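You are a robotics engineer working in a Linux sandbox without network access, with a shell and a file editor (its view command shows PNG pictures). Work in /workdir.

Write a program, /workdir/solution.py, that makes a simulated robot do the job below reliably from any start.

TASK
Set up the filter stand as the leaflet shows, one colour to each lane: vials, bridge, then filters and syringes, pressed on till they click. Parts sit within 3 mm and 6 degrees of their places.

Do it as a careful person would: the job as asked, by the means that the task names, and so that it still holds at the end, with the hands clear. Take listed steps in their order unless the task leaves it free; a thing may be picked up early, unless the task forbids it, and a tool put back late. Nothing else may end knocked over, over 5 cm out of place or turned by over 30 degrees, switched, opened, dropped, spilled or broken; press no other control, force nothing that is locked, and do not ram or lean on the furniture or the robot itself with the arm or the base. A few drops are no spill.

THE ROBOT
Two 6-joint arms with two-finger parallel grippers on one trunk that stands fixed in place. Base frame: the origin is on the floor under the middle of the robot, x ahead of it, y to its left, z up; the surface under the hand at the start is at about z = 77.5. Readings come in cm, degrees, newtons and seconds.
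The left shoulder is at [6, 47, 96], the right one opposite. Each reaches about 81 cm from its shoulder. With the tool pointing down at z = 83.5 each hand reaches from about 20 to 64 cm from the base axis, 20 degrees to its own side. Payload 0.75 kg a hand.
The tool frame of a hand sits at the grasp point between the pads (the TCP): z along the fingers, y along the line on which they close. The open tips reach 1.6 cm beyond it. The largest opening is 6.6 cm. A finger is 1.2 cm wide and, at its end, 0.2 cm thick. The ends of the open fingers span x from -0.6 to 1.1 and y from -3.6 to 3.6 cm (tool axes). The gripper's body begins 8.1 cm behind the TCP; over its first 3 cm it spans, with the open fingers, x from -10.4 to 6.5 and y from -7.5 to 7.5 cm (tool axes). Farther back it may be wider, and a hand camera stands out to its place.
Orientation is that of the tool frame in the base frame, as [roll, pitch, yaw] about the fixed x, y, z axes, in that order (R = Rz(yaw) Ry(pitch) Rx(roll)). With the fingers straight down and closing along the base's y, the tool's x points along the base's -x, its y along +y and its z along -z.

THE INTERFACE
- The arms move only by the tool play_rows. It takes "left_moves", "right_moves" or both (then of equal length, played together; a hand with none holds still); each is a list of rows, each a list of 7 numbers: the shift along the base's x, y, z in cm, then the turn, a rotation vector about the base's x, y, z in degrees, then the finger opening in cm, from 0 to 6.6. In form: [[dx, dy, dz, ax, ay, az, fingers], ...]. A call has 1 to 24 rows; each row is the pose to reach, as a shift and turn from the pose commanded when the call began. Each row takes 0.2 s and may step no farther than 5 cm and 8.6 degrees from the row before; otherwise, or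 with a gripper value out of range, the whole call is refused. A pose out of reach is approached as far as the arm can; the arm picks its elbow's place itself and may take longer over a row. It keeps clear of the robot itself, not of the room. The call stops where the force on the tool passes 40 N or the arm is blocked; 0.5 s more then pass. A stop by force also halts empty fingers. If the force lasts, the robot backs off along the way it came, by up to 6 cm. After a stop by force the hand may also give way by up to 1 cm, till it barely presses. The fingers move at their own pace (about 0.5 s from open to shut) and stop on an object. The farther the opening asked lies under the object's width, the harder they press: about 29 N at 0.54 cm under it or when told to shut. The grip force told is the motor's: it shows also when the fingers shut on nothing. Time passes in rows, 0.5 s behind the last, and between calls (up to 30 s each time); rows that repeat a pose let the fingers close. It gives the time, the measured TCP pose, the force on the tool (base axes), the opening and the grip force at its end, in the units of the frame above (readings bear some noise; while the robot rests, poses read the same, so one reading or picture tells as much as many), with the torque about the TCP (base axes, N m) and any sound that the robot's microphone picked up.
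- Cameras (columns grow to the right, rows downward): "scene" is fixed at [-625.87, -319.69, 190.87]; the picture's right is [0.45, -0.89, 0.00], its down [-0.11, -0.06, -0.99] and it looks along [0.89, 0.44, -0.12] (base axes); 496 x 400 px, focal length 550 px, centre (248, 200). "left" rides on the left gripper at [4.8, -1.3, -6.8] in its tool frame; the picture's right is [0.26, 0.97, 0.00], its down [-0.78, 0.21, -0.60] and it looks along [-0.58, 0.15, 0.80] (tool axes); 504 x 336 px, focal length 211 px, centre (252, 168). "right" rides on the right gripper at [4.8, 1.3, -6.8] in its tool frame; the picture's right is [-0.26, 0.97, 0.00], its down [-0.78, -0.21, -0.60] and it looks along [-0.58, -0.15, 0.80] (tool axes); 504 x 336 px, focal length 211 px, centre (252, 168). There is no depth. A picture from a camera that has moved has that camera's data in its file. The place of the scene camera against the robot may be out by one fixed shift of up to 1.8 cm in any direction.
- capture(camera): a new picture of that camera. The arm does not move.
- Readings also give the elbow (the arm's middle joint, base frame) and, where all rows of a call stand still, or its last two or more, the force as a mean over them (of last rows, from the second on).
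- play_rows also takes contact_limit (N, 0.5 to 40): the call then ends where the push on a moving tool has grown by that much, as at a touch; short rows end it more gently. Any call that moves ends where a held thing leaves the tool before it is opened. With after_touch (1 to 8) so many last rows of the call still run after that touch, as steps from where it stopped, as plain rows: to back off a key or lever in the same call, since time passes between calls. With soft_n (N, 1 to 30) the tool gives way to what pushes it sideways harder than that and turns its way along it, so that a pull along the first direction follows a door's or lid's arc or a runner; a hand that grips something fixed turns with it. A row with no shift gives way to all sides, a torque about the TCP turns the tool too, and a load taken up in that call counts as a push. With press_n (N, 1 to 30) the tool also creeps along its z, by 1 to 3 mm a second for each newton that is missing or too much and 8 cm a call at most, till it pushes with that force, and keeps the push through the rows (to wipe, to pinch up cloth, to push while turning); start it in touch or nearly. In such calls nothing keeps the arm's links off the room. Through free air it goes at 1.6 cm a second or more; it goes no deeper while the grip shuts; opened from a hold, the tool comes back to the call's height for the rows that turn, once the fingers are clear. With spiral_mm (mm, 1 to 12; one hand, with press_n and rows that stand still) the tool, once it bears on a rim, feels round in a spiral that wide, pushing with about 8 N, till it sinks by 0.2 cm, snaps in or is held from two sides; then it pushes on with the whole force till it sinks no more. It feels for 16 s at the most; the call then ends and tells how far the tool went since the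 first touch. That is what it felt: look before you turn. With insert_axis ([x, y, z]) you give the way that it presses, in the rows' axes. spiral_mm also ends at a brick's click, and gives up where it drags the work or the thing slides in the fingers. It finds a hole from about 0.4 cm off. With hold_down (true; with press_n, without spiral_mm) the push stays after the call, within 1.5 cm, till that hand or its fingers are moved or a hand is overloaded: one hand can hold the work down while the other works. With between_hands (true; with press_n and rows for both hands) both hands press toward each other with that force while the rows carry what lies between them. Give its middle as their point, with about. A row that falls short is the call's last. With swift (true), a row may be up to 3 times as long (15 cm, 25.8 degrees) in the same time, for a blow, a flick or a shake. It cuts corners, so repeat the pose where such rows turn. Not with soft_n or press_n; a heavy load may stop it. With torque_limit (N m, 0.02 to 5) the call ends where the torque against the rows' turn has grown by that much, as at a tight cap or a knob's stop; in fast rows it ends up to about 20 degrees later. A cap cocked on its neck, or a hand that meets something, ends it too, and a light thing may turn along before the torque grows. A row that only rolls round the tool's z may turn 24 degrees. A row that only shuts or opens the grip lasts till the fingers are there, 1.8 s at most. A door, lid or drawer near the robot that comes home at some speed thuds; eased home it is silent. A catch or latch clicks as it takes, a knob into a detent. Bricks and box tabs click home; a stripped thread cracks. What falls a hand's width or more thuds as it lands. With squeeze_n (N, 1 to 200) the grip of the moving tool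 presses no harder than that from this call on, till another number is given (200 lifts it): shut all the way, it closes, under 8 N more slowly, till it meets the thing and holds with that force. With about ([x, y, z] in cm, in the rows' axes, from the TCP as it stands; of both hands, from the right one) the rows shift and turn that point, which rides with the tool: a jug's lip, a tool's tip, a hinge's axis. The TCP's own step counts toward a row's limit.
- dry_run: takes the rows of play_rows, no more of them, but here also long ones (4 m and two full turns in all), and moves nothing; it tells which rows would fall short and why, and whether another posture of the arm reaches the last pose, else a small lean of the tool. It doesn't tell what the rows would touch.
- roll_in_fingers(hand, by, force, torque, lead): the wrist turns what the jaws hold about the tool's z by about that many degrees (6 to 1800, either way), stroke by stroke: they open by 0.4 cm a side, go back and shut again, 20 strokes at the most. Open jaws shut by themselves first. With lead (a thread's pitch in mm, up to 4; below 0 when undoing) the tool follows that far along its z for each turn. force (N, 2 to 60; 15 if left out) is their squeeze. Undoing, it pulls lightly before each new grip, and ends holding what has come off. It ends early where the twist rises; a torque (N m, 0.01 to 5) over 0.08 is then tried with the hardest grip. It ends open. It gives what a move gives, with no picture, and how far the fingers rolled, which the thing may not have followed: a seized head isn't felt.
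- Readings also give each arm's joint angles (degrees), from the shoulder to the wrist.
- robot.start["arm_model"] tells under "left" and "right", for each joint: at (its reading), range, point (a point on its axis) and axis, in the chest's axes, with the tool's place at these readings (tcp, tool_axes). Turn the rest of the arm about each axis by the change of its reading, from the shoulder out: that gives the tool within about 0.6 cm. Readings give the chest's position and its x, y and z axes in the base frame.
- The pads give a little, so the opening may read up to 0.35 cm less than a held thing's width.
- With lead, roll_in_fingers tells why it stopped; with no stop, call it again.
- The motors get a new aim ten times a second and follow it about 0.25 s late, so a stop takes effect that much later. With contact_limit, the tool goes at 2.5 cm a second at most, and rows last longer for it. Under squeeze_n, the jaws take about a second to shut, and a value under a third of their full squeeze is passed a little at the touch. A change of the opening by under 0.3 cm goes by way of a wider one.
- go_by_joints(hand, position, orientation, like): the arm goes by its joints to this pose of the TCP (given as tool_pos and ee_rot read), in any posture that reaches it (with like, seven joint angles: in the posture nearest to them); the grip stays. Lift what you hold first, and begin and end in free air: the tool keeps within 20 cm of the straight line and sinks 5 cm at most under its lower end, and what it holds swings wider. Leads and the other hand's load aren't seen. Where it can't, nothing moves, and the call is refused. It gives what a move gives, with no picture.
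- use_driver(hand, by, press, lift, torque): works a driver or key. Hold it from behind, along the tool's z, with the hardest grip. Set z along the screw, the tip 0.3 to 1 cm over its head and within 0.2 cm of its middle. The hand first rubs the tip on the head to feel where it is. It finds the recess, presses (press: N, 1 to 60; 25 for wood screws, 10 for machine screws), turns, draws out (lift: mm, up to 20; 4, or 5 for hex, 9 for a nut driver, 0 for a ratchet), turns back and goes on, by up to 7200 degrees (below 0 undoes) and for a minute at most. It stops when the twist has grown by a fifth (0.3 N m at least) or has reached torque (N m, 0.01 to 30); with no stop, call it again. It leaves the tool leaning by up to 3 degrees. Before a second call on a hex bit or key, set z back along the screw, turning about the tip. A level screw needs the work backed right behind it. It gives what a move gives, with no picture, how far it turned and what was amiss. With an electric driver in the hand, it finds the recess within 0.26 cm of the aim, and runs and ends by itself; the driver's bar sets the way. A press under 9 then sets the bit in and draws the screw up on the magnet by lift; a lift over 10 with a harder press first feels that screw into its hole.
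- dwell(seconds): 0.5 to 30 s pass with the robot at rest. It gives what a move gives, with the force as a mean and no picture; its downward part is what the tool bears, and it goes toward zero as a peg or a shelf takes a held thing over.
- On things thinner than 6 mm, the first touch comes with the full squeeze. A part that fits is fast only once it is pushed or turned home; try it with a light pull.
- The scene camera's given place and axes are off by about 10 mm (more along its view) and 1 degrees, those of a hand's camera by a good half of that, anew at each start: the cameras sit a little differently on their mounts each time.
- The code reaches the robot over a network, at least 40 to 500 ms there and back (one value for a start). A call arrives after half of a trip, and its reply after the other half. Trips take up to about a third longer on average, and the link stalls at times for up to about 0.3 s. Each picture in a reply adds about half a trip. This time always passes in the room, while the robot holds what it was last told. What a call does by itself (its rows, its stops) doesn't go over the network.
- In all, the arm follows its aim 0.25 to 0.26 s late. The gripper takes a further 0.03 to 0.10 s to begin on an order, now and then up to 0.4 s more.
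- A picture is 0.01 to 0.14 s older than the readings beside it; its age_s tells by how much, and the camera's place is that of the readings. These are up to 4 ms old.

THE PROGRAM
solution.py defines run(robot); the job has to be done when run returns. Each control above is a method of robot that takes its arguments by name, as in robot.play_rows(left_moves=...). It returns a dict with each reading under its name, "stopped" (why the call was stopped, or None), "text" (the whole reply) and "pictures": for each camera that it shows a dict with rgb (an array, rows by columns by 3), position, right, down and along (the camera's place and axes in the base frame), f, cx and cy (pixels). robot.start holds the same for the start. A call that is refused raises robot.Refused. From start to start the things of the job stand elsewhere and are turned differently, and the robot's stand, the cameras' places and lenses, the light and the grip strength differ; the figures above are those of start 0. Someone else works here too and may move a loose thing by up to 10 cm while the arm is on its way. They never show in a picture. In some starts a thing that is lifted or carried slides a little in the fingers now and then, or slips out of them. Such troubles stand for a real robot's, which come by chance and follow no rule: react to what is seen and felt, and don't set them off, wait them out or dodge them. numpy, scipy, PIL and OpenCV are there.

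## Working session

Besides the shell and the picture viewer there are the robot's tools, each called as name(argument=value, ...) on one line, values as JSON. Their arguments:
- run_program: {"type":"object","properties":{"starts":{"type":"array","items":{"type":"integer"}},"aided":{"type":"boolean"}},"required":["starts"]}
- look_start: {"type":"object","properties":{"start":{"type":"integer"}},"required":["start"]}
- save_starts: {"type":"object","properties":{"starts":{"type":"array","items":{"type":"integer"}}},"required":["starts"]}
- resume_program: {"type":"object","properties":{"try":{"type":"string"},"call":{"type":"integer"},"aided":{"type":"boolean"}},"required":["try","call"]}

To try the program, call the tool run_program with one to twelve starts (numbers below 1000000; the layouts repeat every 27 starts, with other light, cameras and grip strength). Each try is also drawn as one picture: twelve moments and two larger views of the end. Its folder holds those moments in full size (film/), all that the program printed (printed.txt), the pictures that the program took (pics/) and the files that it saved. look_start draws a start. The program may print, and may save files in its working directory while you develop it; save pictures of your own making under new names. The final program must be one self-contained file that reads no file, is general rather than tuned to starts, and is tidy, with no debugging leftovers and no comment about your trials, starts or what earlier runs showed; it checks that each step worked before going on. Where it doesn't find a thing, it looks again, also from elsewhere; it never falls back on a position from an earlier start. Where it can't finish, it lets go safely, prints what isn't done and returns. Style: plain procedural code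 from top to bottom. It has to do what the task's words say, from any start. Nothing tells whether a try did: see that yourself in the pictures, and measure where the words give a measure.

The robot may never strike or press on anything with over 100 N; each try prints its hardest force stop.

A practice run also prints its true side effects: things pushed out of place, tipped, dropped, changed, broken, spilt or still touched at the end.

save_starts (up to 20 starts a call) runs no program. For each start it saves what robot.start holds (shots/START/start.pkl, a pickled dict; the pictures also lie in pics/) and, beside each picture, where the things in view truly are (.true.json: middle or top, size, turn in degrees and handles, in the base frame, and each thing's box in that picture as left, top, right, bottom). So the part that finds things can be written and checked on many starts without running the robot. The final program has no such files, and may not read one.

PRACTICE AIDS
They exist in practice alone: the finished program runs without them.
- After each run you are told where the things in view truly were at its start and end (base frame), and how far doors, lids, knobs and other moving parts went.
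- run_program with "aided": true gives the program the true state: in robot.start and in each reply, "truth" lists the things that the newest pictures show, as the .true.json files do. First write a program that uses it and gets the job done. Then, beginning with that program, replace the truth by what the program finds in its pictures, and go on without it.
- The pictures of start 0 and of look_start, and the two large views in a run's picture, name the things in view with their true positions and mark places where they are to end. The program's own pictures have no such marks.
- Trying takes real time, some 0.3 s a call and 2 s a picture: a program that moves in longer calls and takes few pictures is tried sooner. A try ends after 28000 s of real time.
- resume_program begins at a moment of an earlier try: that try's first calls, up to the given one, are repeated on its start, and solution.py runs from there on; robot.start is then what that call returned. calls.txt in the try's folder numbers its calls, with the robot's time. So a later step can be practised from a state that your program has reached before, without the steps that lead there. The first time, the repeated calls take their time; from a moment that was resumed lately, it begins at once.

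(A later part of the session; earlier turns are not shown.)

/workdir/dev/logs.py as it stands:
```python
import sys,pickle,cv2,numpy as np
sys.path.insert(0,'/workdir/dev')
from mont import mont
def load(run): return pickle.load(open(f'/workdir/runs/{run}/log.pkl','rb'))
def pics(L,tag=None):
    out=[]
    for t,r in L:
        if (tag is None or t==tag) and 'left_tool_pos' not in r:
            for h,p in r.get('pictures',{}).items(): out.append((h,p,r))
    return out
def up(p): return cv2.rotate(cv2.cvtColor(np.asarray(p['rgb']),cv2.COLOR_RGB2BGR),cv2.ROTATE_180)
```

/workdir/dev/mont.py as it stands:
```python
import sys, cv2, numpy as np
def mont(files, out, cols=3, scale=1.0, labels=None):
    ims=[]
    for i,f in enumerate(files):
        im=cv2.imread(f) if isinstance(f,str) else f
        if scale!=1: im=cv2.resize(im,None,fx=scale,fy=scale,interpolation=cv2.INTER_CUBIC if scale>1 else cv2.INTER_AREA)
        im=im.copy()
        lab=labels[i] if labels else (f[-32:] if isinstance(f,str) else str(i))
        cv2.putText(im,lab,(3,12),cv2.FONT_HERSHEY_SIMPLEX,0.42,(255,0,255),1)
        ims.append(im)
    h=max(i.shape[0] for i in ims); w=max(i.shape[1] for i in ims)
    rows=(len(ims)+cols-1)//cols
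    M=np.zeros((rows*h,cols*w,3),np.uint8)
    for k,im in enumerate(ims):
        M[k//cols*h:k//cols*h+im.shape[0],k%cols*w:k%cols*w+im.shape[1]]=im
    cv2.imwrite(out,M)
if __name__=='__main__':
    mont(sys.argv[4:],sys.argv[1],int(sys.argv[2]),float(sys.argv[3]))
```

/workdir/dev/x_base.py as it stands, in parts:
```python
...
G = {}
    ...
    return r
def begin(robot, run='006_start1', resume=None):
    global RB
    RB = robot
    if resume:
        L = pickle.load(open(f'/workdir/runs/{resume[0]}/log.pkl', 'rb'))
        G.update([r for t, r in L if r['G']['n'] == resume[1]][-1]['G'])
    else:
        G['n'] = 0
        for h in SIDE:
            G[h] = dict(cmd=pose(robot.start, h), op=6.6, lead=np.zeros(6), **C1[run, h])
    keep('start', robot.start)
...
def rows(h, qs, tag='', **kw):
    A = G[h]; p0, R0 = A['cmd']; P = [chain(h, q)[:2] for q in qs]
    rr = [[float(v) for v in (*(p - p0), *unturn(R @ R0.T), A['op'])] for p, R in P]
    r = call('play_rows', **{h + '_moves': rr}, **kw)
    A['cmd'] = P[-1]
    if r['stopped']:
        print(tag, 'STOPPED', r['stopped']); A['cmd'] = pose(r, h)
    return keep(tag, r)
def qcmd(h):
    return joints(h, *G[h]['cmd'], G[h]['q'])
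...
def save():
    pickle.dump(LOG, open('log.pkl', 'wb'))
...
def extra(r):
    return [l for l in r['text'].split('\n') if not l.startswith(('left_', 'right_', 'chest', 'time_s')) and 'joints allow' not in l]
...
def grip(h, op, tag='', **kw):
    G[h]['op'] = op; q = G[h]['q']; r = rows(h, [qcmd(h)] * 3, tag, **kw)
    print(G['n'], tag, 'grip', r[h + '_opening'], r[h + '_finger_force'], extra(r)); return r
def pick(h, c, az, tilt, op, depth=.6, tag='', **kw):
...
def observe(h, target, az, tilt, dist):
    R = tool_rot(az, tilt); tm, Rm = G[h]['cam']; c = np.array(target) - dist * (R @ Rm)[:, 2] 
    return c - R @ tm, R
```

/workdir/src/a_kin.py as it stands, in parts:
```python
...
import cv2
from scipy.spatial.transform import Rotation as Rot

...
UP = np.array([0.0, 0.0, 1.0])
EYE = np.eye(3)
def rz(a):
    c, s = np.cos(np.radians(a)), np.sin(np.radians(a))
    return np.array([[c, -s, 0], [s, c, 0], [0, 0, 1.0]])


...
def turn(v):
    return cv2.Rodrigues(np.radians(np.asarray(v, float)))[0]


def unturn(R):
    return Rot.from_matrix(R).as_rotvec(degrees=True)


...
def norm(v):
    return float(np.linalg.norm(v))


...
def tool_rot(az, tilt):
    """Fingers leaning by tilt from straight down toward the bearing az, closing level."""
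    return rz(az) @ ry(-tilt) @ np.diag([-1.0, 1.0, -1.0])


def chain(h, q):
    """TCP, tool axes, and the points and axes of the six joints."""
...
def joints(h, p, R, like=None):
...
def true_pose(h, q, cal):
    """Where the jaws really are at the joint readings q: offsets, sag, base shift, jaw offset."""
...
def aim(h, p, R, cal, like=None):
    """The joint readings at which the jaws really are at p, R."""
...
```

View /workdir/view/a.png

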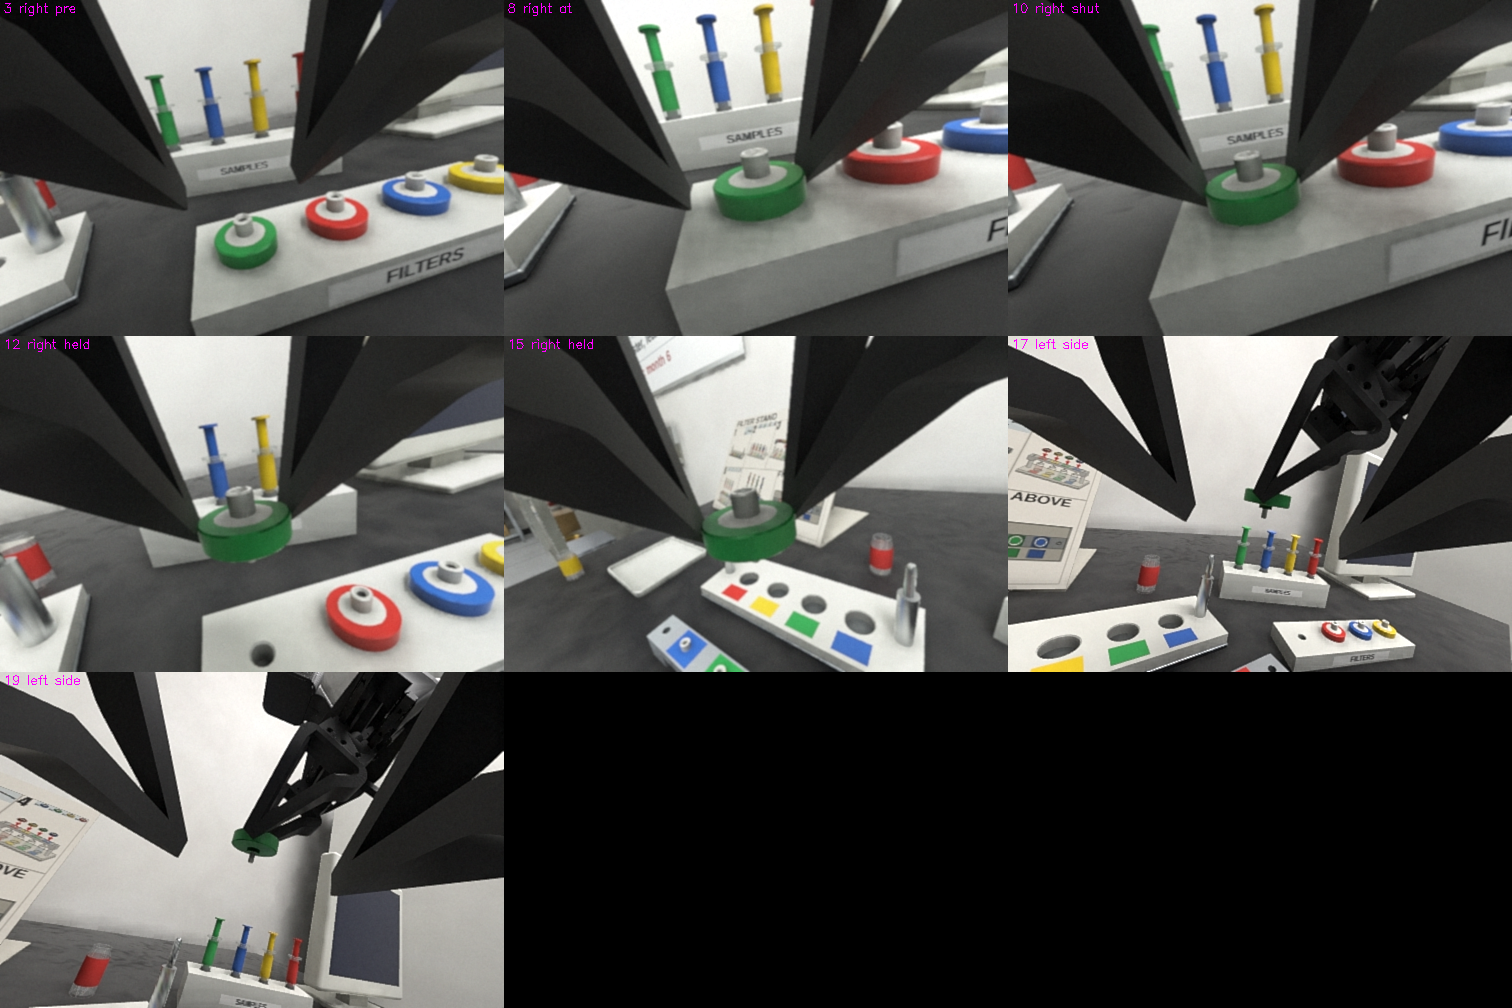

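```bash
cd /workdir; python - <<'E'
import sys; sys.path.insert(0,'/workdir/dev')
from logs import *
L=load('008_start1'); P={r['G']['n']:p for t,r in L[1:] if 'left_tool_pos' not in r for h,p in r.get('pictures',{}).items()}
g=lambda im:(255*(im/255.)**.7).astype(np.uint8)
z=lambda n,x,y,w,s:cv2.resize(g(up(P[n]))[y:y+w,x:x+w],None,fx=s,fy=s,interpolation=cv2.INTER_CUBIC)
mont([z(17,225,135,62,8),z(19,222,140,62,8),z(12,185,125,124,4),z(8,330,100,124,4),z(8,125,0,165,3),z(12,190,210,124,4)],'/workdir/view/a.png',3)
for t,r in L:
    if r.get('truth'): print(r['G']['n'],[(x['centre'],x['tilt'],x['yaw']) for x in r['truth'] if x['name']=='disc filter'])
print([r['real'] for t,r in L[1:]])
E
```

```text
0 [([42.2, -28.1, 79.9], 0, -109.0), ([38.9, -37.9, 79.9], 0, -109.0), ([43.8, -23.2, 79.9], 0, -109.0), ([40.5, -33.0, 79.9], 0, -109.0)]
1 [([42.2, -28.1, 79.9], 0, -109.0), ([38.9, -37.9, 79.9], 0, -109.0), ([43.8, -23.2, 79.9], 0, -109.0), ([40.5, -33.0, 79.9], 0, -109.0)]
2 [([42.2, -28.1, 79.9], 0, -109.0), ([38.9, -37.9, 79.9], 0, -109.0), ([43.8, -23.2, 79.9], 0, -109.0), ([40.5, -33.0, 79.9], 0, -109.0)]
3 [([42.2, -28.1, 79.9], 0, -109.0), ([38.9, -37.9, 79.9], 0, -109.0), ([43.8, -23.2, 79.9], 0, -109.0), ([40.5, -33.0, 79.9], 0, -109.0)]
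4 [([42.2, -28.1, 79.9], 0, -109.0), ([38.9, -37.9, 79.9], 0, -109.0), ([43.8, -23.2, 79.9], 0, -109.0), ([40.5, -33.0, 79.9], 0, -109.0)]
5 [([42.2, -28.1, 79.9], 0, -109.0), ([38.9, -37.9, 79.9], 0, -109.0), ([43.9, -23.2, 79.9], 0, -109.0), ([40.5, -33.0, 79.9], 0, -109.0)]
6 [([42.2, -28.1, 79.9], 0, -109.0), ([38.9, -37.9, 79.9], 0, -109.0), ([43.9, -23.2, 79.9], 0, -109.0), ([40.5, -33.0, 79.9], 0, -109.0)]
7 [([42.2, -28.1, 79.9], 0, -109.0), ([38.9, -37.9, 79.9], 0, -109.0), ([43.9, -23.2, 79.9], 0, -109.0), ([40.5, -33.0, 79.9], 0, -109.0)]
8 [([42.2, -28.1, 79.9], 0, -109.0), ([43.9, -23.2, 79.9], 0, -109.0), ([40.5, -33.0, 79.9], 0, -109.0)]
9 [([42.4, -27.9, 79.9], 0, -109.0), ([44.0, -23.0, 79.9], 0, -109.0), ([40.7, -32.8, 79.9], 0, -108.0)]
10 [([42.4, -27.9, 79.9], 0, -109.0), ([44.0, -23.0, 79.9], 0, -109.0), ([40.7, -32.8, 79.9], 0, -108.0)]
11 [([42.3, -28.0, 79.9], 0, -108.0), ([43.7, -23.3, 86.1], 1, -109.0), ([40.6, -32.9, 79.9], 0, -108.0)]
12 [([42.3, -28.0, 79.9], 0, -108.0), ([39.0, -37.8, 79.9], 0, -108.0), ([43.7, -23.3, 86.1], 1, -109.0), ([40.6, -32.9, 79.9], 0, -108.0)]
13 [([42.3, -28.0, 79.9], 0, -108.0), ([39.0, -37.8, 79.9], 0, -108.0), ([39.6, -8.3, 96.5], 3, -40.0), ([40.6, -32.9, 79.9], 0, -108.0)]
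14 [([42.3, -28.0, 79.9], 0, -108.0), ([39.0, -37.8, 79.9], 0, -108.0), ([39.8, -8.2, 96.3], 1, -40.0), ([40.6, -32.9, 79.9], 0, -108.0)]
15 [([39.8, -8.2, 96.3], 1, -40.0)]
16 [([39.8, -8.2, 96.3], 1, -40.0)]
17 [([42.3, -28.0, 79.9], 0, -108.0), ([39.0, -37.8, 79.9], 0, -108.0), ([39.8, -8.2, 96.3], 1, -40.0), ([40.6, -32.9, 79.9], 0, -108.0)]
18 [([42.3, -28.0, 79.9], 0, -108.0), ([39.0, -37.8, 79.9], 0, -108.0), ([39.8, -8.2, 96.4], 1, -40.0), ([40.6, -32.9, 79.9], 0, -108.0)]
19 [([39.8, -8.3, 96.4], 1, -40.0)]
[1.8884613513946533, 1.4177520275115967, 1.7782821655273438, 1.6226460933685303, 3.071751356124878, 2.5136587619781494, 2.2224009037017822, 1.2746877670288086, 3.8149707317352295, 1.9137513637542725, 3.7297794818878174, 1.2283077239990234, 3.513188362121582, 1.6548676490783691, 2.002896547317505, 3.7946653366088867, 1.1937167644500732, 3.9769833087921143, 1.6373977661132812]
```

View /workdir/view/a.png

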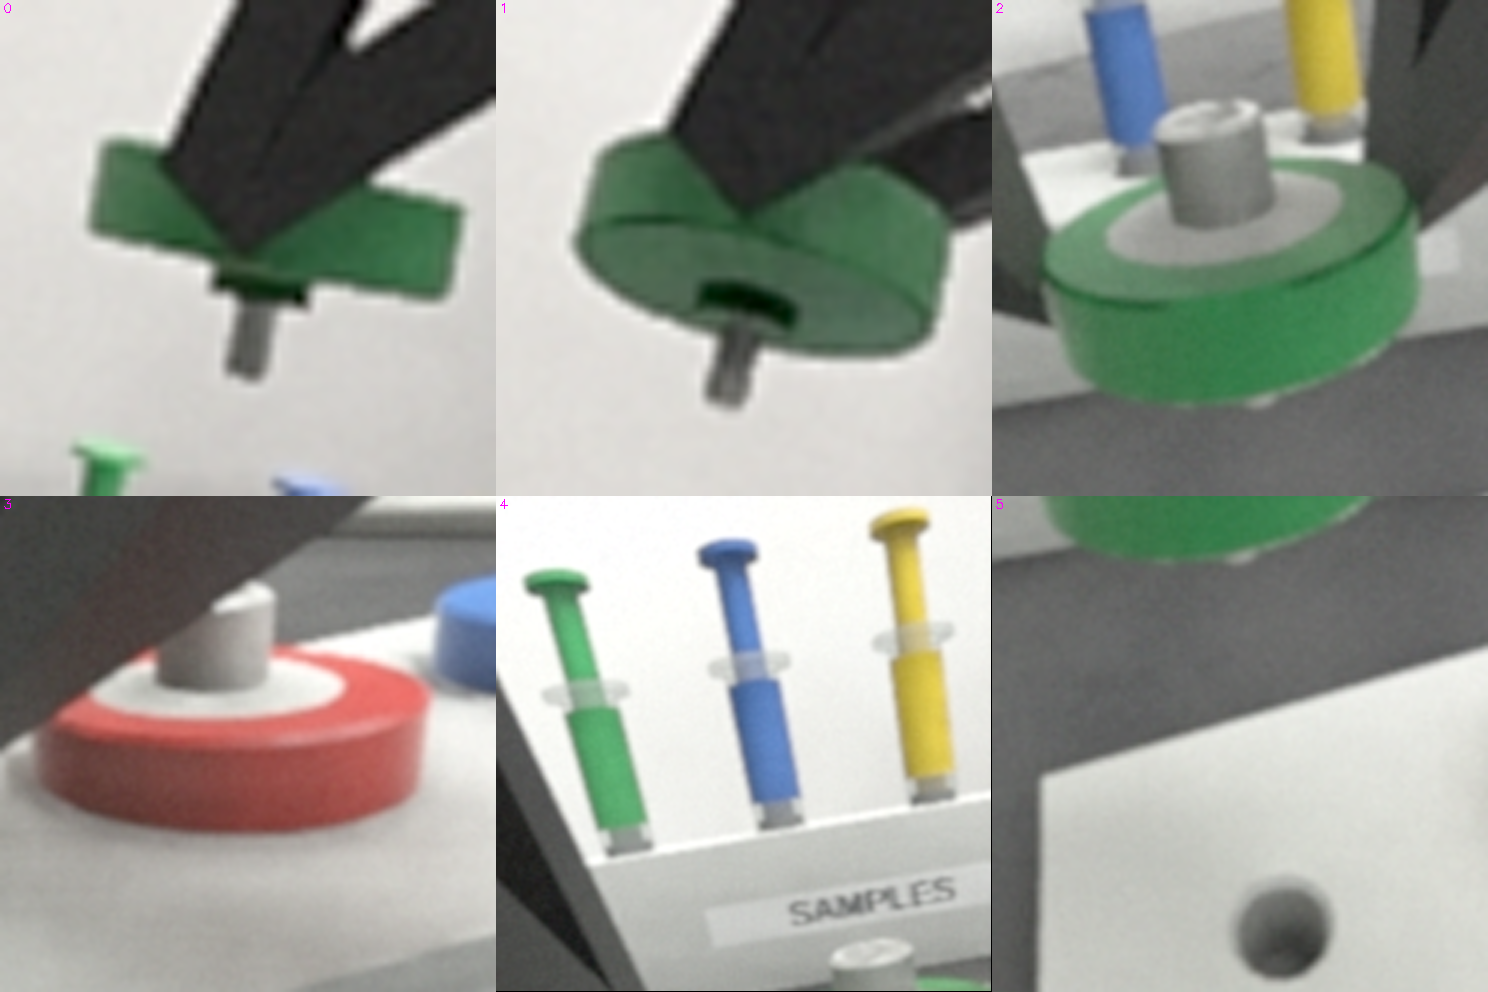

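```bash
cd /workdir; sed -i 's/^from scipy.spatial.transform import Rotation as Rot/from scipy.spatial import ConvexHull\nfrom scipy.spatial.transform import Rotation as Rot/' src/a_kin.py
cat > src/b_shape.py <<'E'


# ---------------------------------------------------------------- shapes of the things

COLOURS = ['red', 'yellow', 'green', 'blue']
BRIGHT, DARK = 4, 5
CHANNELS = np.array([[1, -.5, -.5], [.5, .5, -1], [-.5, 1, -.5], [-.6, -.4, 1],
                     [1 / 3, 1 / 3, 1 / 3], [-1 / 3, -1 / 3, -1 / 3]], np.float32)
D = dict(pitch=5.0, slot=5.2, pin=11.3, plate=1.97, sa=12.83, sb=4.81, well=1.48, pw=1.58, py0=-4.28, py1=-2.14,
         deck=3.0, ba=12.6, bb=1.6, bw=1.6, bh=1.4, eye=.43, port=3.65, bore=.2,
         vr=1.4, v0=1.2, v1=4.0, fr=1.65, f0=1.0, f1=1.85, fw=1.05, fh=.5, f2=2.8,
         sr=.8, s0=4.5, s1=8.3, rod=.45, s2=8.8, s3=11.9, thumb=1.0, s4=12.2, fl=1.3, fl0=8.5, fl1=8.8,
         ka=10.6, kb=3.2, fb=2.0, yb=4.8)
LANES = (np.arange(4) - 1.5) * D['pitch']
SLOTS = (np.arange(4) - 1.5) * D['slot']


def hull(points):
    """A convex solid: its planes, middle and radius."""
    points = np.array(points, float)
    middle = (points.min(0) + points.max(0)) / 2
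    return np.unique(ConvexHull(points).equations.round(6), axis=0), middle, np.linalg.norm(points - middle, axis=1).max()


def box(a, b, z0, z1, x=0.0):
    return hull([[x + i * a, j * b, z] for i in (-1, 1) for j in (-1, 1) for z in (z0, z1)])


def rod(r, z0, z1, x=0.0):
    return hull([[x + r * np.cos(a), r * np.sin(a), z] for a in np.arange(16) * np.pi / 8 for z in (z0, z1)])


SOLIDS = {
    'stand': [box(12.85, 4.85, 0, 1.95)] + [rod(r, 1.9, z, x) for x in (-11.3, 11.3) for r, z in ((.75, 7.2), (.4, 10.1))],
    'bridge': [box(12.6, 1.6, 2.0, 2.98)] + [box(1.3, 1.6, 0, 2.0, x) for x in (-11.3, 11.3)] + [rod(.5, 2.9, 3.6, x) for x in LANES],
    'vial': [rod(1.4, 0, 5.7)],
    'filter': [rod(1.65, 1.0, 1.83), rod(.5, 1.8, 2.8), rod(.2, 0, 1.0)],
    'syringe': [rod(.8, 1.0, 8.5), rod(1.3, 8.5, 8.8), rod(.45, 8.8, 11.9), rod(1.0, 11.9, 12.2), rod(.2, 0, 1.0)],
    'filter block': [box(10.6, 3.2, 0, 2.0)],
    'syringe block': [box(10.6, 3.2, 0, 4.8)],
}


def side(a, b, n, inward, channel):
    """Edge samples: points, tangents, the way into the feature, and the colour channel it shows in."""
    a, b = np.array(a, float), np.array(b, float)
    t = .12 + .76 * (np.arange(n) + .5) / n
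    return a + t[:, None] * (b - a), np.tile((b - a) / norm(b - a), (n, 1)), np.tile(np.array(inward, float), (n, 1)), np.full(n, channel)


def frame(x0, x1, y0, y1, z, channel, n=6, m=6):
    return [side([x0, y0, z], [x1, y0, z], n, [0, 1, 0], channel), side([x0, y1, z], [x1, y1, z], n, [0, -1, 0], channel),
            side([x0, y0, z], [x0, y1, z], m, [1, 0, 0], channel), side([x1, y0, z], [x1, y1, z], m, [-1, 0, 0], channel)]


def ring(x, z, r, n, channel, way=1):
    a = np.arange(n) * 2 * np.pi / n
    u = np.c_[np.cos(a), np.sin(a), 0 * a]
    return [x, 0, z] + r * u, np.cross(UP, u), -way * u, np.full(n, channel)


def drum(r, z0, z1, channel, eye, n=40, m=8, ends=(0, 1)):
    """The outline of an upright cylinder as seen from eye."""
    out = []
    for end in ends:
        z = (z0, z1)[end]
        P, T, I, K = ring(0, z, r, n, channel)
        wall = ((P - eye) * I).sum(1) > 0
        cap = eye[2] > z if end else eye[2] < z
        I = I if cap else np.tile(UP * (-1 if end else 1), (n, 1))
        out.append([v[wall != cap] for v in (P, T, I, K)])
    d = np.hypot(eye[0], eye[1])
    for s in (-1, 1) if d > 1.05 * r else ():
        a = np.arctan2(eye[1], eye[0]) + s * np.arccos(r / d)
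        u = np.array([np.cos(a), np.sin(a), 0])
        out.append(side(r * u + z0 * UP, r * u + z1 * UP, m, -u, channel))
    return out


def slab(a, b, z, eye):
    """The outline of a white block on the dark table."""
    out = []
    for u, v in (([a, 0, 0], [0, b, 0]), ([-a, 0, 0], [0, b, 0]), ([0, b, 0], [a, 0, 0]), ([0, -b, 0], [a, 0, 0])):
        u, v = np.array(u), np.array(v)
        near = (eye - u) @ u > 0
        lift = 0 if near else z
        out.append(side(u - v + lift * UP, u + v + lift * UP, int(2.5 * norm(v)), UP if near else -u / norm(u), BRIGHT))
    return out


def outline(kind, colour, eye):
    if kind == 'stand':
        parts = frame(-D['sa'], D['sa'], -D['sb'], D['sb'], D['plate'], BRIGHT, 24, 10)
        for k, x in enumerate(LANES):
            parts += frame(x - D['pw'], x + D['pw'], D['py0'], D['py1'], D['plate'] + .04, k)
            parts.append(ring(x, D['plate'], D['well'], 20, DARK))
    elif kind == 'bridge':
        parts = frame(-D['ba'], D['ba'], -D['bb'], D['bb'], D['deck'], BRIGHT, 24, 4)
        parts += [ring(x, D['deck'], D['eye'], 12, DARK) for x in (-D['pin'], D['pin'])]
        for k, x in enumerate(LANES):
            parts += frame(x - D['bw'], x + D['bw'], -D['bh'], D['bh'], D['deck'] + .02, k)
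    elif kind == 'vial':
        parts = drum(D['vr'], D['v0'], D['v1'], colour, eye)
    elif kind == 'filter':
        parts = drum(D['fr'], D['f0'], D['f1'], colour, eye, 56, 3)
        if eye[2] > D['f1'] + .15 * np.hypot(eye[0], eye[1]):
            parts.append(ring(0, D['f1'], D['fw'], 24, colour, -1))
    elif kind == 'syringe':
        parts = drum(D['sr'], D['s0'], D['s1'], colour, eye, 24, 14, (0,))
        parts += drum(D['rod'], D['s2'], D['s3'], colour, eye, 0, 10, ())
        parts += drum(D['thumb'], D['s3'], D['s4'], colour, eye, 28, 1)
    else:
        parts = slab(D['ka'], D['kb'], D['fb'] if kind == 'filter block' else D['yb'], eye)
    return [np.concatenate(v) for v in zip(*parts)]


def finger_corners(opening, s, back):
    """Inner and outer corners of one finger, so far behind its end, in the jaw frame."""
    y = opening / 2
    return np.array([[x, s * (y + w), 1.51 - back] for x in (-.249 - .357 * back, .74 + .202 * back)
                     for w in (.007 + .099 * back, .192 + .436 * back)])


def finger_outline(opening):
    parts = []
    for s in (-1, 1):
        tip, mid, far = (finger_corners(opening, s, back) for back in (0, 4.2, 5.5))
        if opening > 2.5:
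            parts += [side(tip[0], far[0], 24, [.3, s, 0], DARK), side(tip[0], tip[2], 8, [0, s, -1], DARK)]
        parts.append(side(tip[3], mid[3], 24, [-1, 0, -.2], DARK))
    return [np.concatenate(v) for v in zip(*parts)]


def hidden(eye, points, solids, slack):
    """Which points lie behind one of the solids, these grown by slack."""
    out = np.zeros(len(points), bool)
    rays = points - eye
    length = (rays ** 2).sum(1)
    for planes, middle, radius in solids:
        t = np.clip(rays @ (middle - eye) / length, 0, 1)
        near = np.flatnonzero(((eye + t[:, None] * rays - middle) ** 2).sum(1) < (radius + max(slack, 0)) ** 2)
        if len(near):
            gap = planes[:, :3] @ eye + planes[:, 3] - slack
            rate = rays[near] @ planes[:, :3].T
            t = -gap / np.where(abs(rate) < 1e-9, 1e-9, rate)
            enter = np.where(rate <= -1e-9, t, 0).max(1)
            leave = np.where(rate > -1e-9, t, 1).min(1)
            out[near] |= np.maximum(enter, 0) < np.minimum(leave, 1)
    return out
E
cat > src/c_fit.py <<'E'


# ---------------------------------------------------------------- fitting shapes to pictures

def project(Y, lens):
    return Y[:, :2] / np.maximum(Y[:, 2:], .3) * lens[0] + lens[1:]


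def in_picture(u, depth, margin=4):
    return (depth > 1) & (u[:, 0] > margin) & (u[:, 0] < 503 - margin) & (u[:, 1] > margin) & (u[:, 1] < 335 - margin)


def edge_normals(edges, t, R, lens):
    P, T, I = (v @ R.T for v in edges[:3])
    P = P + t
    u = project(P, lens)
    along, inward = project(P + .01 * T, lens) - u, project(P + .01 * I, lens) - u
    n = np.c_[along[:, 1], -along[:, 0]]
    n /= np.linalg.norm(n, axis=1, keepdims=True) + 1e-12
    return P, u, n * -np.sign((n * inward).sum(1))[:, None]


def edge_offsets(img, u, n, channel, width):
    """How far out along each normal the feature's edge really lies (px), and its strength."""
    s = np.arange(-width - 1.5, width + 1.51, .5)
    at = (u[:, None] + n[:, None] * s[None, :, None]).astype(np.float32)
    across = np.c_[-n[:, 1], n[:, 0]].astype(np.float32)
    profile = sum(cv2.remap(img, at[..., 0] + k * across[:, :1], at[..., 1] + k * across[:, 1:], cv2.INTER_CUBIC,
                            borderMode=cv2.BORDER_REPLICATE) for k in (-.7, 0, .7)) / 3
    v = np.einsum('nsk,nk->ns', profile, CHANNELS[channel])
    drop = (v[:, :-4] + 2 * v[:, 1:-3] - 2 * v[:, 3:-1] - v[:, 4:]) / 4
    s = s[2:-2]
    j = np.argmax((drop * np.exp(-.5 * (s / (width + .5)) ** 2))[:, 1:-1], 1) + 1
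    k = np.arange(len(j))
    a, b, c = drop[k, j - 1], drop[k, j], drop[k, j + 1]
    return s[j] + .5 * np.clip(.5 * (a - c) / np.minimum(a - 2 * b + c, -1e-6), -1, 1), np.where((b >= a) & (b >= c), b, 0)


def pose_gap(a, b):
    """The shift (cm) and turn (degrees) from pose a to pose b, in a's axes."""
    return np.r_[(b[0] - a[0]) @ a[1], np.degrees(cv2.Rodrigues(a[1].T @ b[1])[0].ravel())]


def nudge(a, d):
    return a[0] + a[1] @ d[:3], a[1] @ turn(d[3:])


def compose(a, b):
    return a[0] + a[1] @ b[0], a[1] @ b[1]


def invert(a):
    return -a[0] @ a[1], a[1].T


def spread(rel, shift, angle):
    """Covariance of a thing's pose in a camera that is itself unsure by shift and angle."""
    eye = invert(rel)[0]
    A = np.eye(6)
    A[:3, 3:] = np.radians(np.cross(eye, EYE).T)
    return A @ np.diag(np.r_[[shift] * 3, [angle] * 3] ** 2) @ A.T


def fit(pic, edges_at, rel, cov, widths, prior=None):
    """Moves the pose rel (thing in camera) till the edges lie on the picture's. Gives None if too little shows."""
    prior = rel if prior is None else prior
    firm = np.linalg.inv(cov)
    for step, width in enumerate(widths):
        if step in (0, len(widths) // 2):
            edges = edges_at(rel)
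            if len(edges[0]) < 12:
                return None
        P, u, n = edge_normals(edges, *rel, pic['lens'])
        seen = in_picture(u, P[:, 2])
        off, strength = edge_offsets(pic['img'], u, n, edges[3], width)
        w = (seen & (strength > pic['faint'])) / (1 + (off / (.3 * width)) ** 2) ** 2
        z = np.maximum(P[:, 2:], .3)
        g = (np.c_[n, -(n * P[:, :2]).sum(1, keepdims=True) / z] * pic['lens'][0] / z) @ rel[1]
        J = np.c_[g, np.radians(np.cross(edges[0], g))]
        w = w / max(.45, .3 * width) ** 2
        info, pull = J.T @ (J * w[:, None]), J.T @ (w * off)
        last = rel
        rel = nudge(rel, np.linalg.solve(info + firm, pull - firm @ pose_gap(prior, rel)))
    good = seen & (strength > pic['faint']) & (abs(off) < .9)
    if seen.sum() < 12:
        return None
    tinted = seen & (edges[3] < BRIGHT)
    return dict(rel=rel, at=nudge(last, np.linalg.solve(info + 1e-2 * np.eye(6), pull)), info=info, count=int(good.sum()),
                share=good.sum() / seen.sum(), tinted=(good & tinted).sum() / max(1, tinted.sum()))
E
cat > dev/v_base.py <<'E'
import sys,pickle,glob; sys.path.insert(0,'/workdir/dev')
from logs import load, up, mont
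for f in ('a_kin','b_shape','c_fit'): exec(open(f'/workdir/src/{f}.py').read())
np.set_printoptions(precision=3, suppress=True, linewidth=200)
C1=pickle.load(open('/workdir/dev/c1.pkl','rb'))
def mkpic(p,h,cal,op):
    Rc=Rot.from_matrix(np.array([p['right'],p['down'],p['along']]).T).as_matrix(); tg,Rg=cal['given']
    R=Rc@Rg.T; q=joints(h,np.array(p['position'])-R@tg,R); jaw=true_pose(h,q,cal['cal'])
    return dict(rgb=p['rgb'],img=p['rgb'].astype(np.float32),lens=np.array([p['f'],p['cx']-.5,p['cy']-.5]),faint=5,cam=compose(jaw,cal['cam']),jaw=jaw,op=op,h=h,q=q)
def visible(pic,kind,colour,rel,others=()):
    eye=invert(rel)[0]; E=outline(kind,colour,eye); bad=hidden(eye,E[0],SOLIDS[kind],-.05)
    for k,pose,sol,sl in [(0,pic['jaw'],[hull(np.r_[finger_corners(pic['op'],s,0),finger_corners(pic['op'],s,7.5)]) for s in(-1,1)],.08)]+[(0,p,SOLIDS[k],.05) for k,p in others]:
        T=compose(compose(invert(pose),pic['cam']),rel); bad|=hidden(T[0]+T[1]@eye,T[0]+E[0]@T[1].T,sol,sl)
    return [v[~bad] for v in E]
def overlay(pic,items,s=3,crop=None):
    im=cv2.resize(cv2.cvtColor((255*(pic['rgb']/255.)**.8).astype(np.uint8),cv2.COLOR_RGB2BGR),None,fx=s,fy=s,interpolation=cv2.INTER_CUBIC)
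    for E,rel in items:
        for p in project(E[0]@rel[1].T+rel[0],pic['lens']):
            if np.abs(p).max()<2000: cv2.circle(im,(int((p[0]+.5)*s),int((p[1]+.5)*s)),1,(255,0,255),-1)
    im=cv2.rotate(im,cv2.ROTATE_180)
    return im if crop is None else im[crop[1]*s:crop[3]*s,crop[0]*s:crop[2]*s]
E
cat > dev/dims.py <<'E'
from v_base import *
from scipy.optimize import least_squares
PICS=[]
for run,use in (('006_start1',None),('008_start1',(3,12,15,17,19))):
    for t,r in load(run)[1:]:
        if 'left_tool_pos' in r or (use is None and t!='cal') or (use and r['G']['n'] not in use): continue
        for h,p in r['pictures'].items():
            P=mkpic(p,h,C1['006_start1',h],r['last'][h+'_opening'] if use is None else r['G']['r'][h+'_opening']); P['run']=run; P['n']=r['G']['n'] if use else 0; PICS.append(P)
print(PICS[0]['lens'])
TH=[('vial',0,[65.3,-8.8,77.5]),('vial',None,[63.8,10.1,77.5]),('vial',None,[34.5,2.4,77.5]),('vial',None,[37.9,39.5,77.5]),
 ('filter',2,[43.8,-23.2,78.5]),('filter',0,[42.2,-28.1,78.5]),('filter',3,[40.5,-33,78.5]),('filter',1,[38.9,-37.9,78.5]),
 ('syringe',2,[60.8,-23.4,78.3]),('syringe',3,[58.5,-28,78.3]),('syringe',1,[56.1,-32.6,78.3]),('syringe',0,[53.7,-37.3,78.3])]
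TH=[list(t) for t in TH]
for t in TH:
    if t[1] is None:
        sc=np.zeros(4)
        for P in PICS:
            Y=((np.array(t[2])+[0,0,2.6]-P['cam'][0])@P['cam'][1])[None]; u=project(Y,P['lens'])
            if in_picture(u,Y[:,2])[0]: sc+=CHANNELS[:4]@P['img'][int(u[0,1]),int(u[0,0])]
        t[1]=int(sc.argmax()); print(t,sc)
FREE={'vial':['vr','v0','v1'],'filter':['fr','f0','f1','fw'],'syringe':['sr','s0','rod','s3','thumb','s4']}
blocks=[('filter block',(np.array([41.4,-30.6,77.5]),rz(-109))),('syringe block',(np.array([57.3,-30.3,77.5]),rz(-117))),('stand',(np.array([52.9,-1.4,77.5]),rz(-89)))]
show=[]
for kind in FREE:
    T=[t for t in TH if t[0]==kind]; pos=[np.array(t[2],float) for t in T]
    for W in (4,3,2,2,1.5,1.5):
        H=np.eye(len(FREE[kind])+2*len(T))*1e-2; g=np.zeros(len(H)); rs=[]
        for P in PICS:
            for i,t in enumerate(T):
                if kind=='filter' and P['n']>3: continue
                rel=compose(invert(P['cam']),(pos[i],EYE))
                if rel[0][2]<3 or rel[0][2]>40: continue
                E=visible(P,kind,t[1],rel,blocks)
                if len(E[0])<12: continue
                X,u,n=edge_normals(E,*rel,P['lens']); off,st=edge_offsets(P['img'],u,n,E[3],W); ok=in_picture(u,X[:,2])&(st>5)
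                if ok.sum()<12: continue
                w=ok/(1+(off/(.3*W))**2)**2; rs+=list(off[ok]); eye=invert(rel)[0]; E0=outline(kind,t[1],eye)[0]
                idx=[np.argmin(((E0-p)**2).sum(1)) for p in E[0]]; J=np.zeros((len(u),len(H)))
                for k,name in enumerate(FREE[kind]):
                    D[name]+=1e-4; E1=outline(kind,t[1],eye)[0]; D[name]-=1e-4
                    if len(E1)==len(E0): J[:,k]=((project(E1[idx]@rel[1].T+rel[0],P['lens'])-u)*n).sum(1)/1e-4
                for k in range(2): J[:,len(FREE[kind])+2*i+k]=((project(X+1e-4*rel[1][:,k],P['lens'])-u)*n).sum(1)/1e-4
                H+=J.T@(J*w[:,None]); g+=J.T@(w*off)
                if W==1.5: P.setdefault('items',{})[kind,i]=(E,rel)
        d=np.linalg.solve(H,g)
        for k,name in enumerate(FREE[kind]): D[name]+=d[k]
        for i in range(len(T)): pos[i][:2]+=d[len(FREE[kind])+2*i:][:2]
    print(kind,len(rs),np.median(np.abs(rs)),{k:round(float(D[k]),3) for k in FREE[kind]},pos)
S=[P for P in PICS if P['n'] in(3,17)]
mont([overlay(S[0],S[0]['items'].values(),4,(130,40,504,280)),overlay(S[1],S[1]['items'].values(),4,(110,170,484,320))],'/workdir/view/a.png',1)
E
cd dev; time python dims.py
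```

```text
[211.1 251.5 167.5]
['vial', 2, [63.8, 10.1, 77.5]] [-1265.    570.5  1835.5  -363.8]
['vial', 3, [34.5, 2.4, 77.5]] [-156. -192.  -36.  200.]
['vial', 1, [37.9, 39.5, 77.5]] [ 321.5  508.   186.5 -517. ]
vial 1494 0.12906692922115326 {'vr': 1.415, 'v0': 1.286, 'v1': 4.336} [array([65.142, -8.888, 77.5  ]), array([63.89 , 10.017, 77.5  ]), array([34.606,  2.194, 77.5  ]), array([37.9, 39.5, 77.5])]
filter 337 0.22741656005382538 {'fr': 1.582, 'f0': 1.0, 'f1': 2.047, 'fw': 1.045} [array([ 43.653, -23.106,  78.5  ]), array([ 41.974, -28.028,  78.5  ]), array([ 40.334, -33.083,  78.5  ]), array([ 38.9, -37.9,  78.5])]
syringe 891 0.19409137964248657 {'sr': 0.849, 's0': 4.903, 'rod': 0.468, 's3': 11.87, 'thumb': 0.719, 's4': 12.138} [array([ 60.655, -23.435,  78.3  ]), array([ 58.262, -28.074,  78.3  ]), array([ 55.847, -32.658,  78.3  ]), array([ 53.296, -37.006,  78.3  ])]
real	0m4.160s
user	0m3.825s
sys	0m0.317s
```

View /workdir/view/a.png

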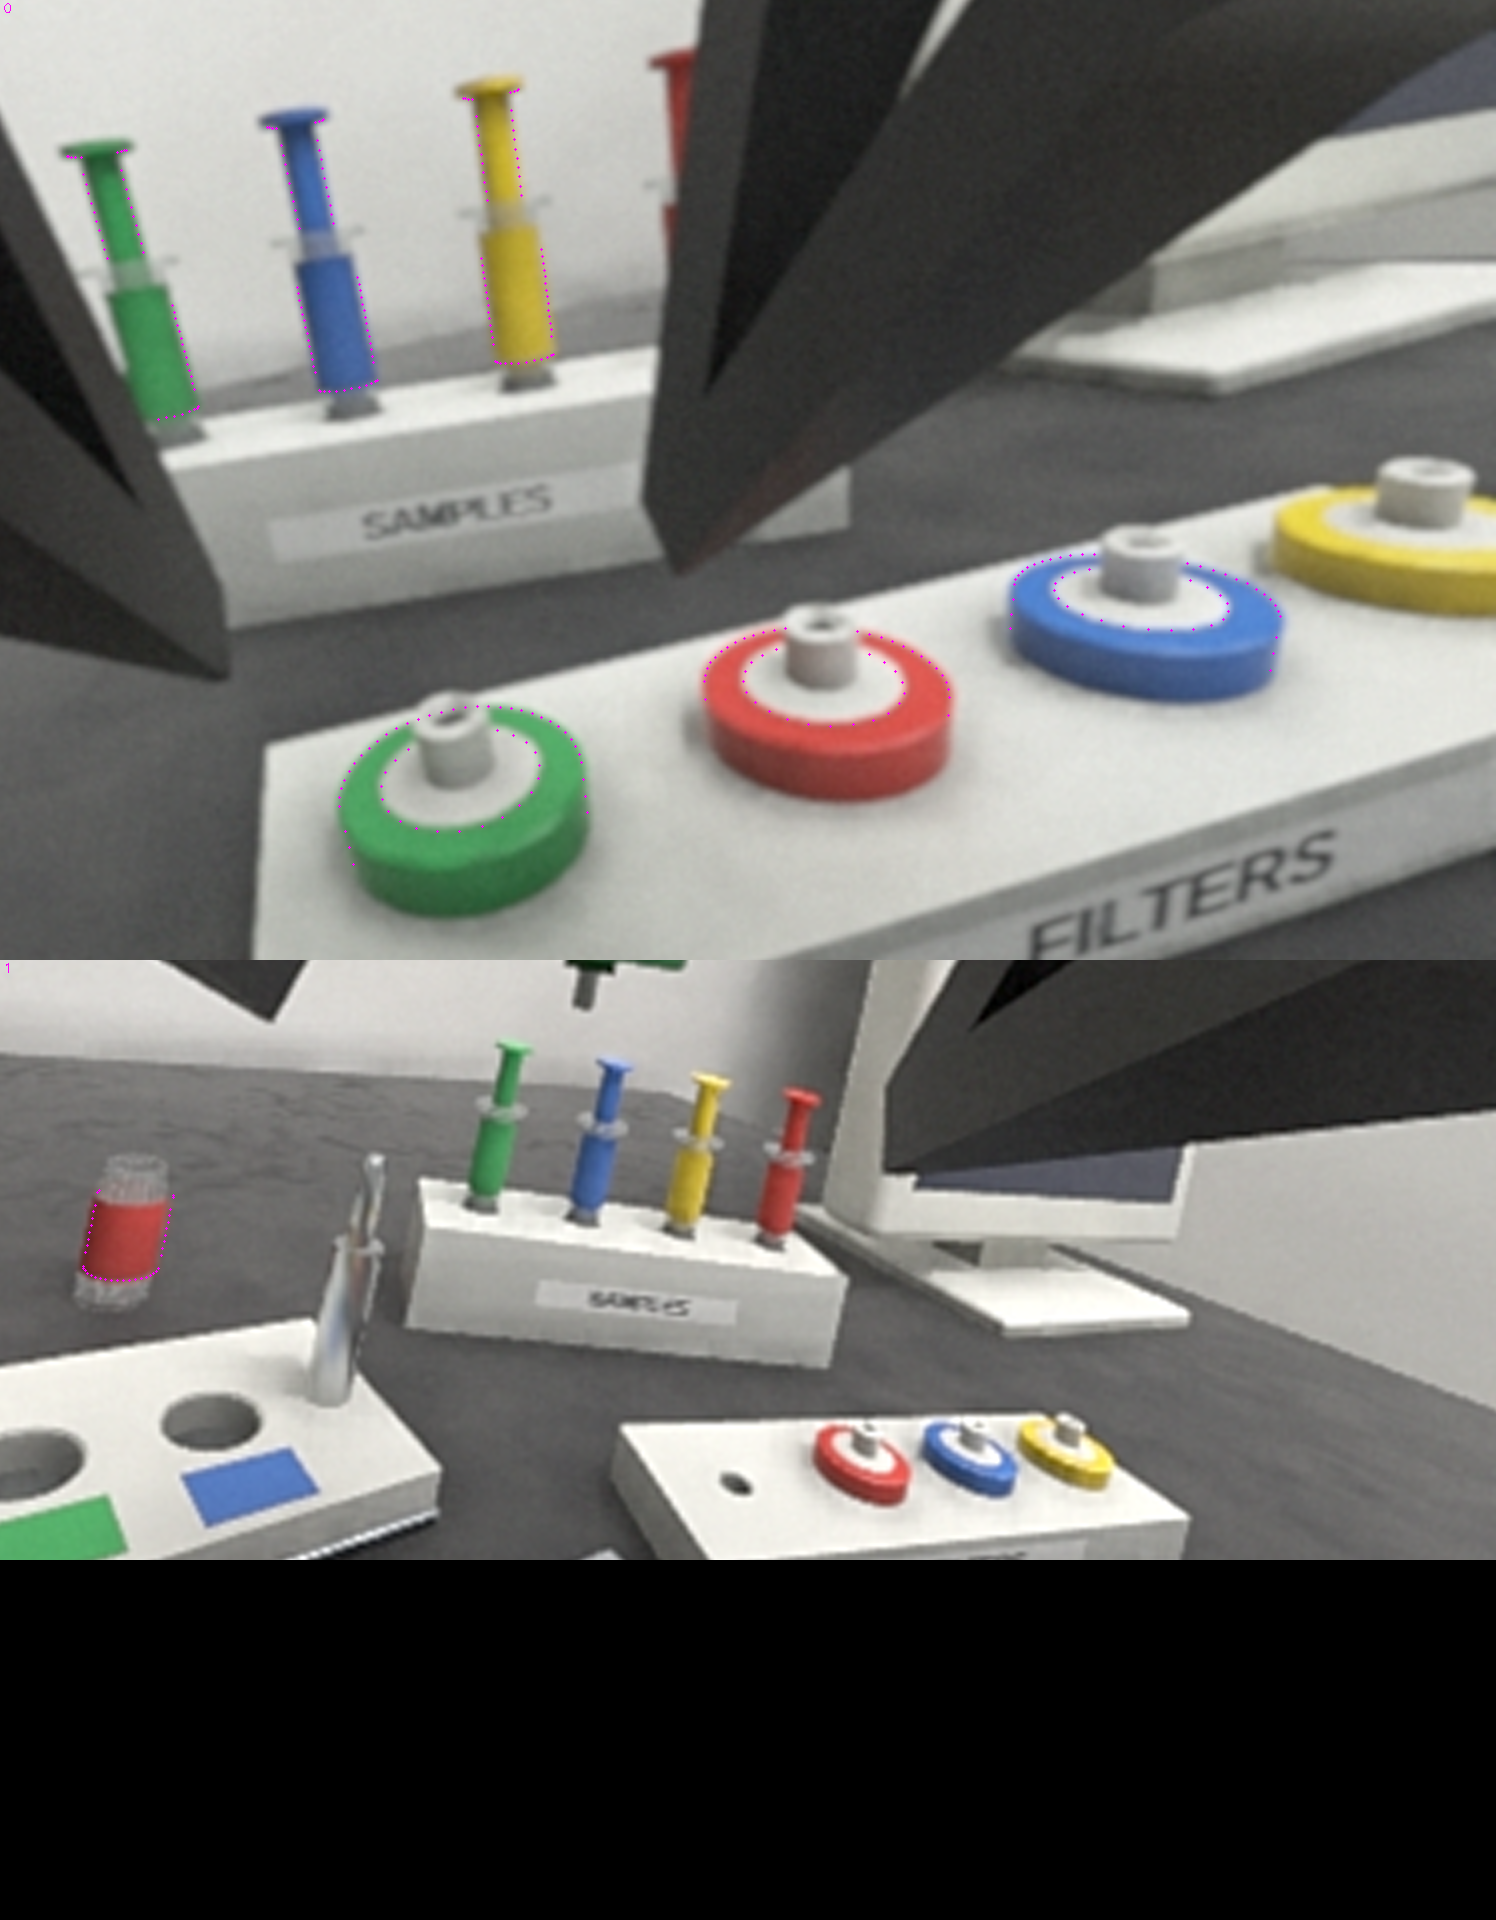

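```bash
cd /workdir; cat >> dev/x_base.py <<'E'
def travel(h, p, R, tag='', hold=1):
    A = G[h]; q0 = qcmd(h); q1 = aim(h, np.array(p, float), R, A['cal']); q1 = q1 - edges(h, q1)[0]
    n = 1
    while True:
        P = [chain(h, q0 + (q1 - q0) * k / n)[:2] for k in range(n + 1)]
        if all(norm(a[0] - b[0]) < 4.5 and norm(unturn(a[1] @ b[1].T)) < 8.2 for a, b in zip(P, P[1:])) and abs(q1 - q0).max() / n < 14: break
        n += 1
    qs = [q0 + (q1 - q0) * k / n for k in range(1, n + 1)] + [q1] * hold
    for i in range(0, len(qs), 24):
        r = rows(h, qs[i:i + 24], tag)
        if r['stopped']: break
    print(G['n'], tag, 'travel', n, 't', r['time_s'], 'real %.1f' % r['real'], 'q-qc', A['q'] - q1, 'q', A['q'], extra(r))
    return r
E
cat > dev/x3.py <<'E'
def run(robot):
    begin(robot)
    try:
        h = 'right'
        travel(h, [30, -30, 103], tool_rot(0, 10))
        F = np.array([41.4, -30.6, 80]); S = np.array([57.3, -30.3, 86])
        for T, az, tilt, d in ((F, -19, -10, 19), (F, 20, 0, 17), (F + [1, 3, 0], -10, -15, 14), (F + [1, 3, 0], 10, 20, 14), (F + [-1, -3, 0], -10, 30, 13), (F, -40, 15, 16), (F + [2, 6, 0], 30, 35, 13),
                               (S, 10, 30, 20), (S + [2, 4, 0], 10, 40, 15), (S + [2, 4, 0], 0, 54, 14), (S + [1, 2, 1], -15, 50, 15), (S + [3, 6, 1], 20, 60, 13), (S + [2, 4, 2], 15, 15, 16)):
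            p, R = observe(h, T, az, tilt, d); print(p)
            travel(h, p, R, hold=2); cap(h, 'dims')
        travel(h, [30, -30, 105], tool_rot(0, 10))
        h = 'left'; V = np.array([34.5, 2.4, 80])
        for T, az, tilt, d in ((V, -50, -10, 18), (V, -30, 5, 15), (V + [2, -2, 0], -70, 20, 16), (V, -50, 35, 14), (V, -60, 48, 13)):
            p, R = observe(h, T, az, tilt, d); print(p)
            travel(h, p, R, hold=2); cap(h, 'dims')
    finally:
        save()
E
cat src/a_kin.py dev/x_base.py dev/x3.py > solution.py
```

```text
(no output)
```

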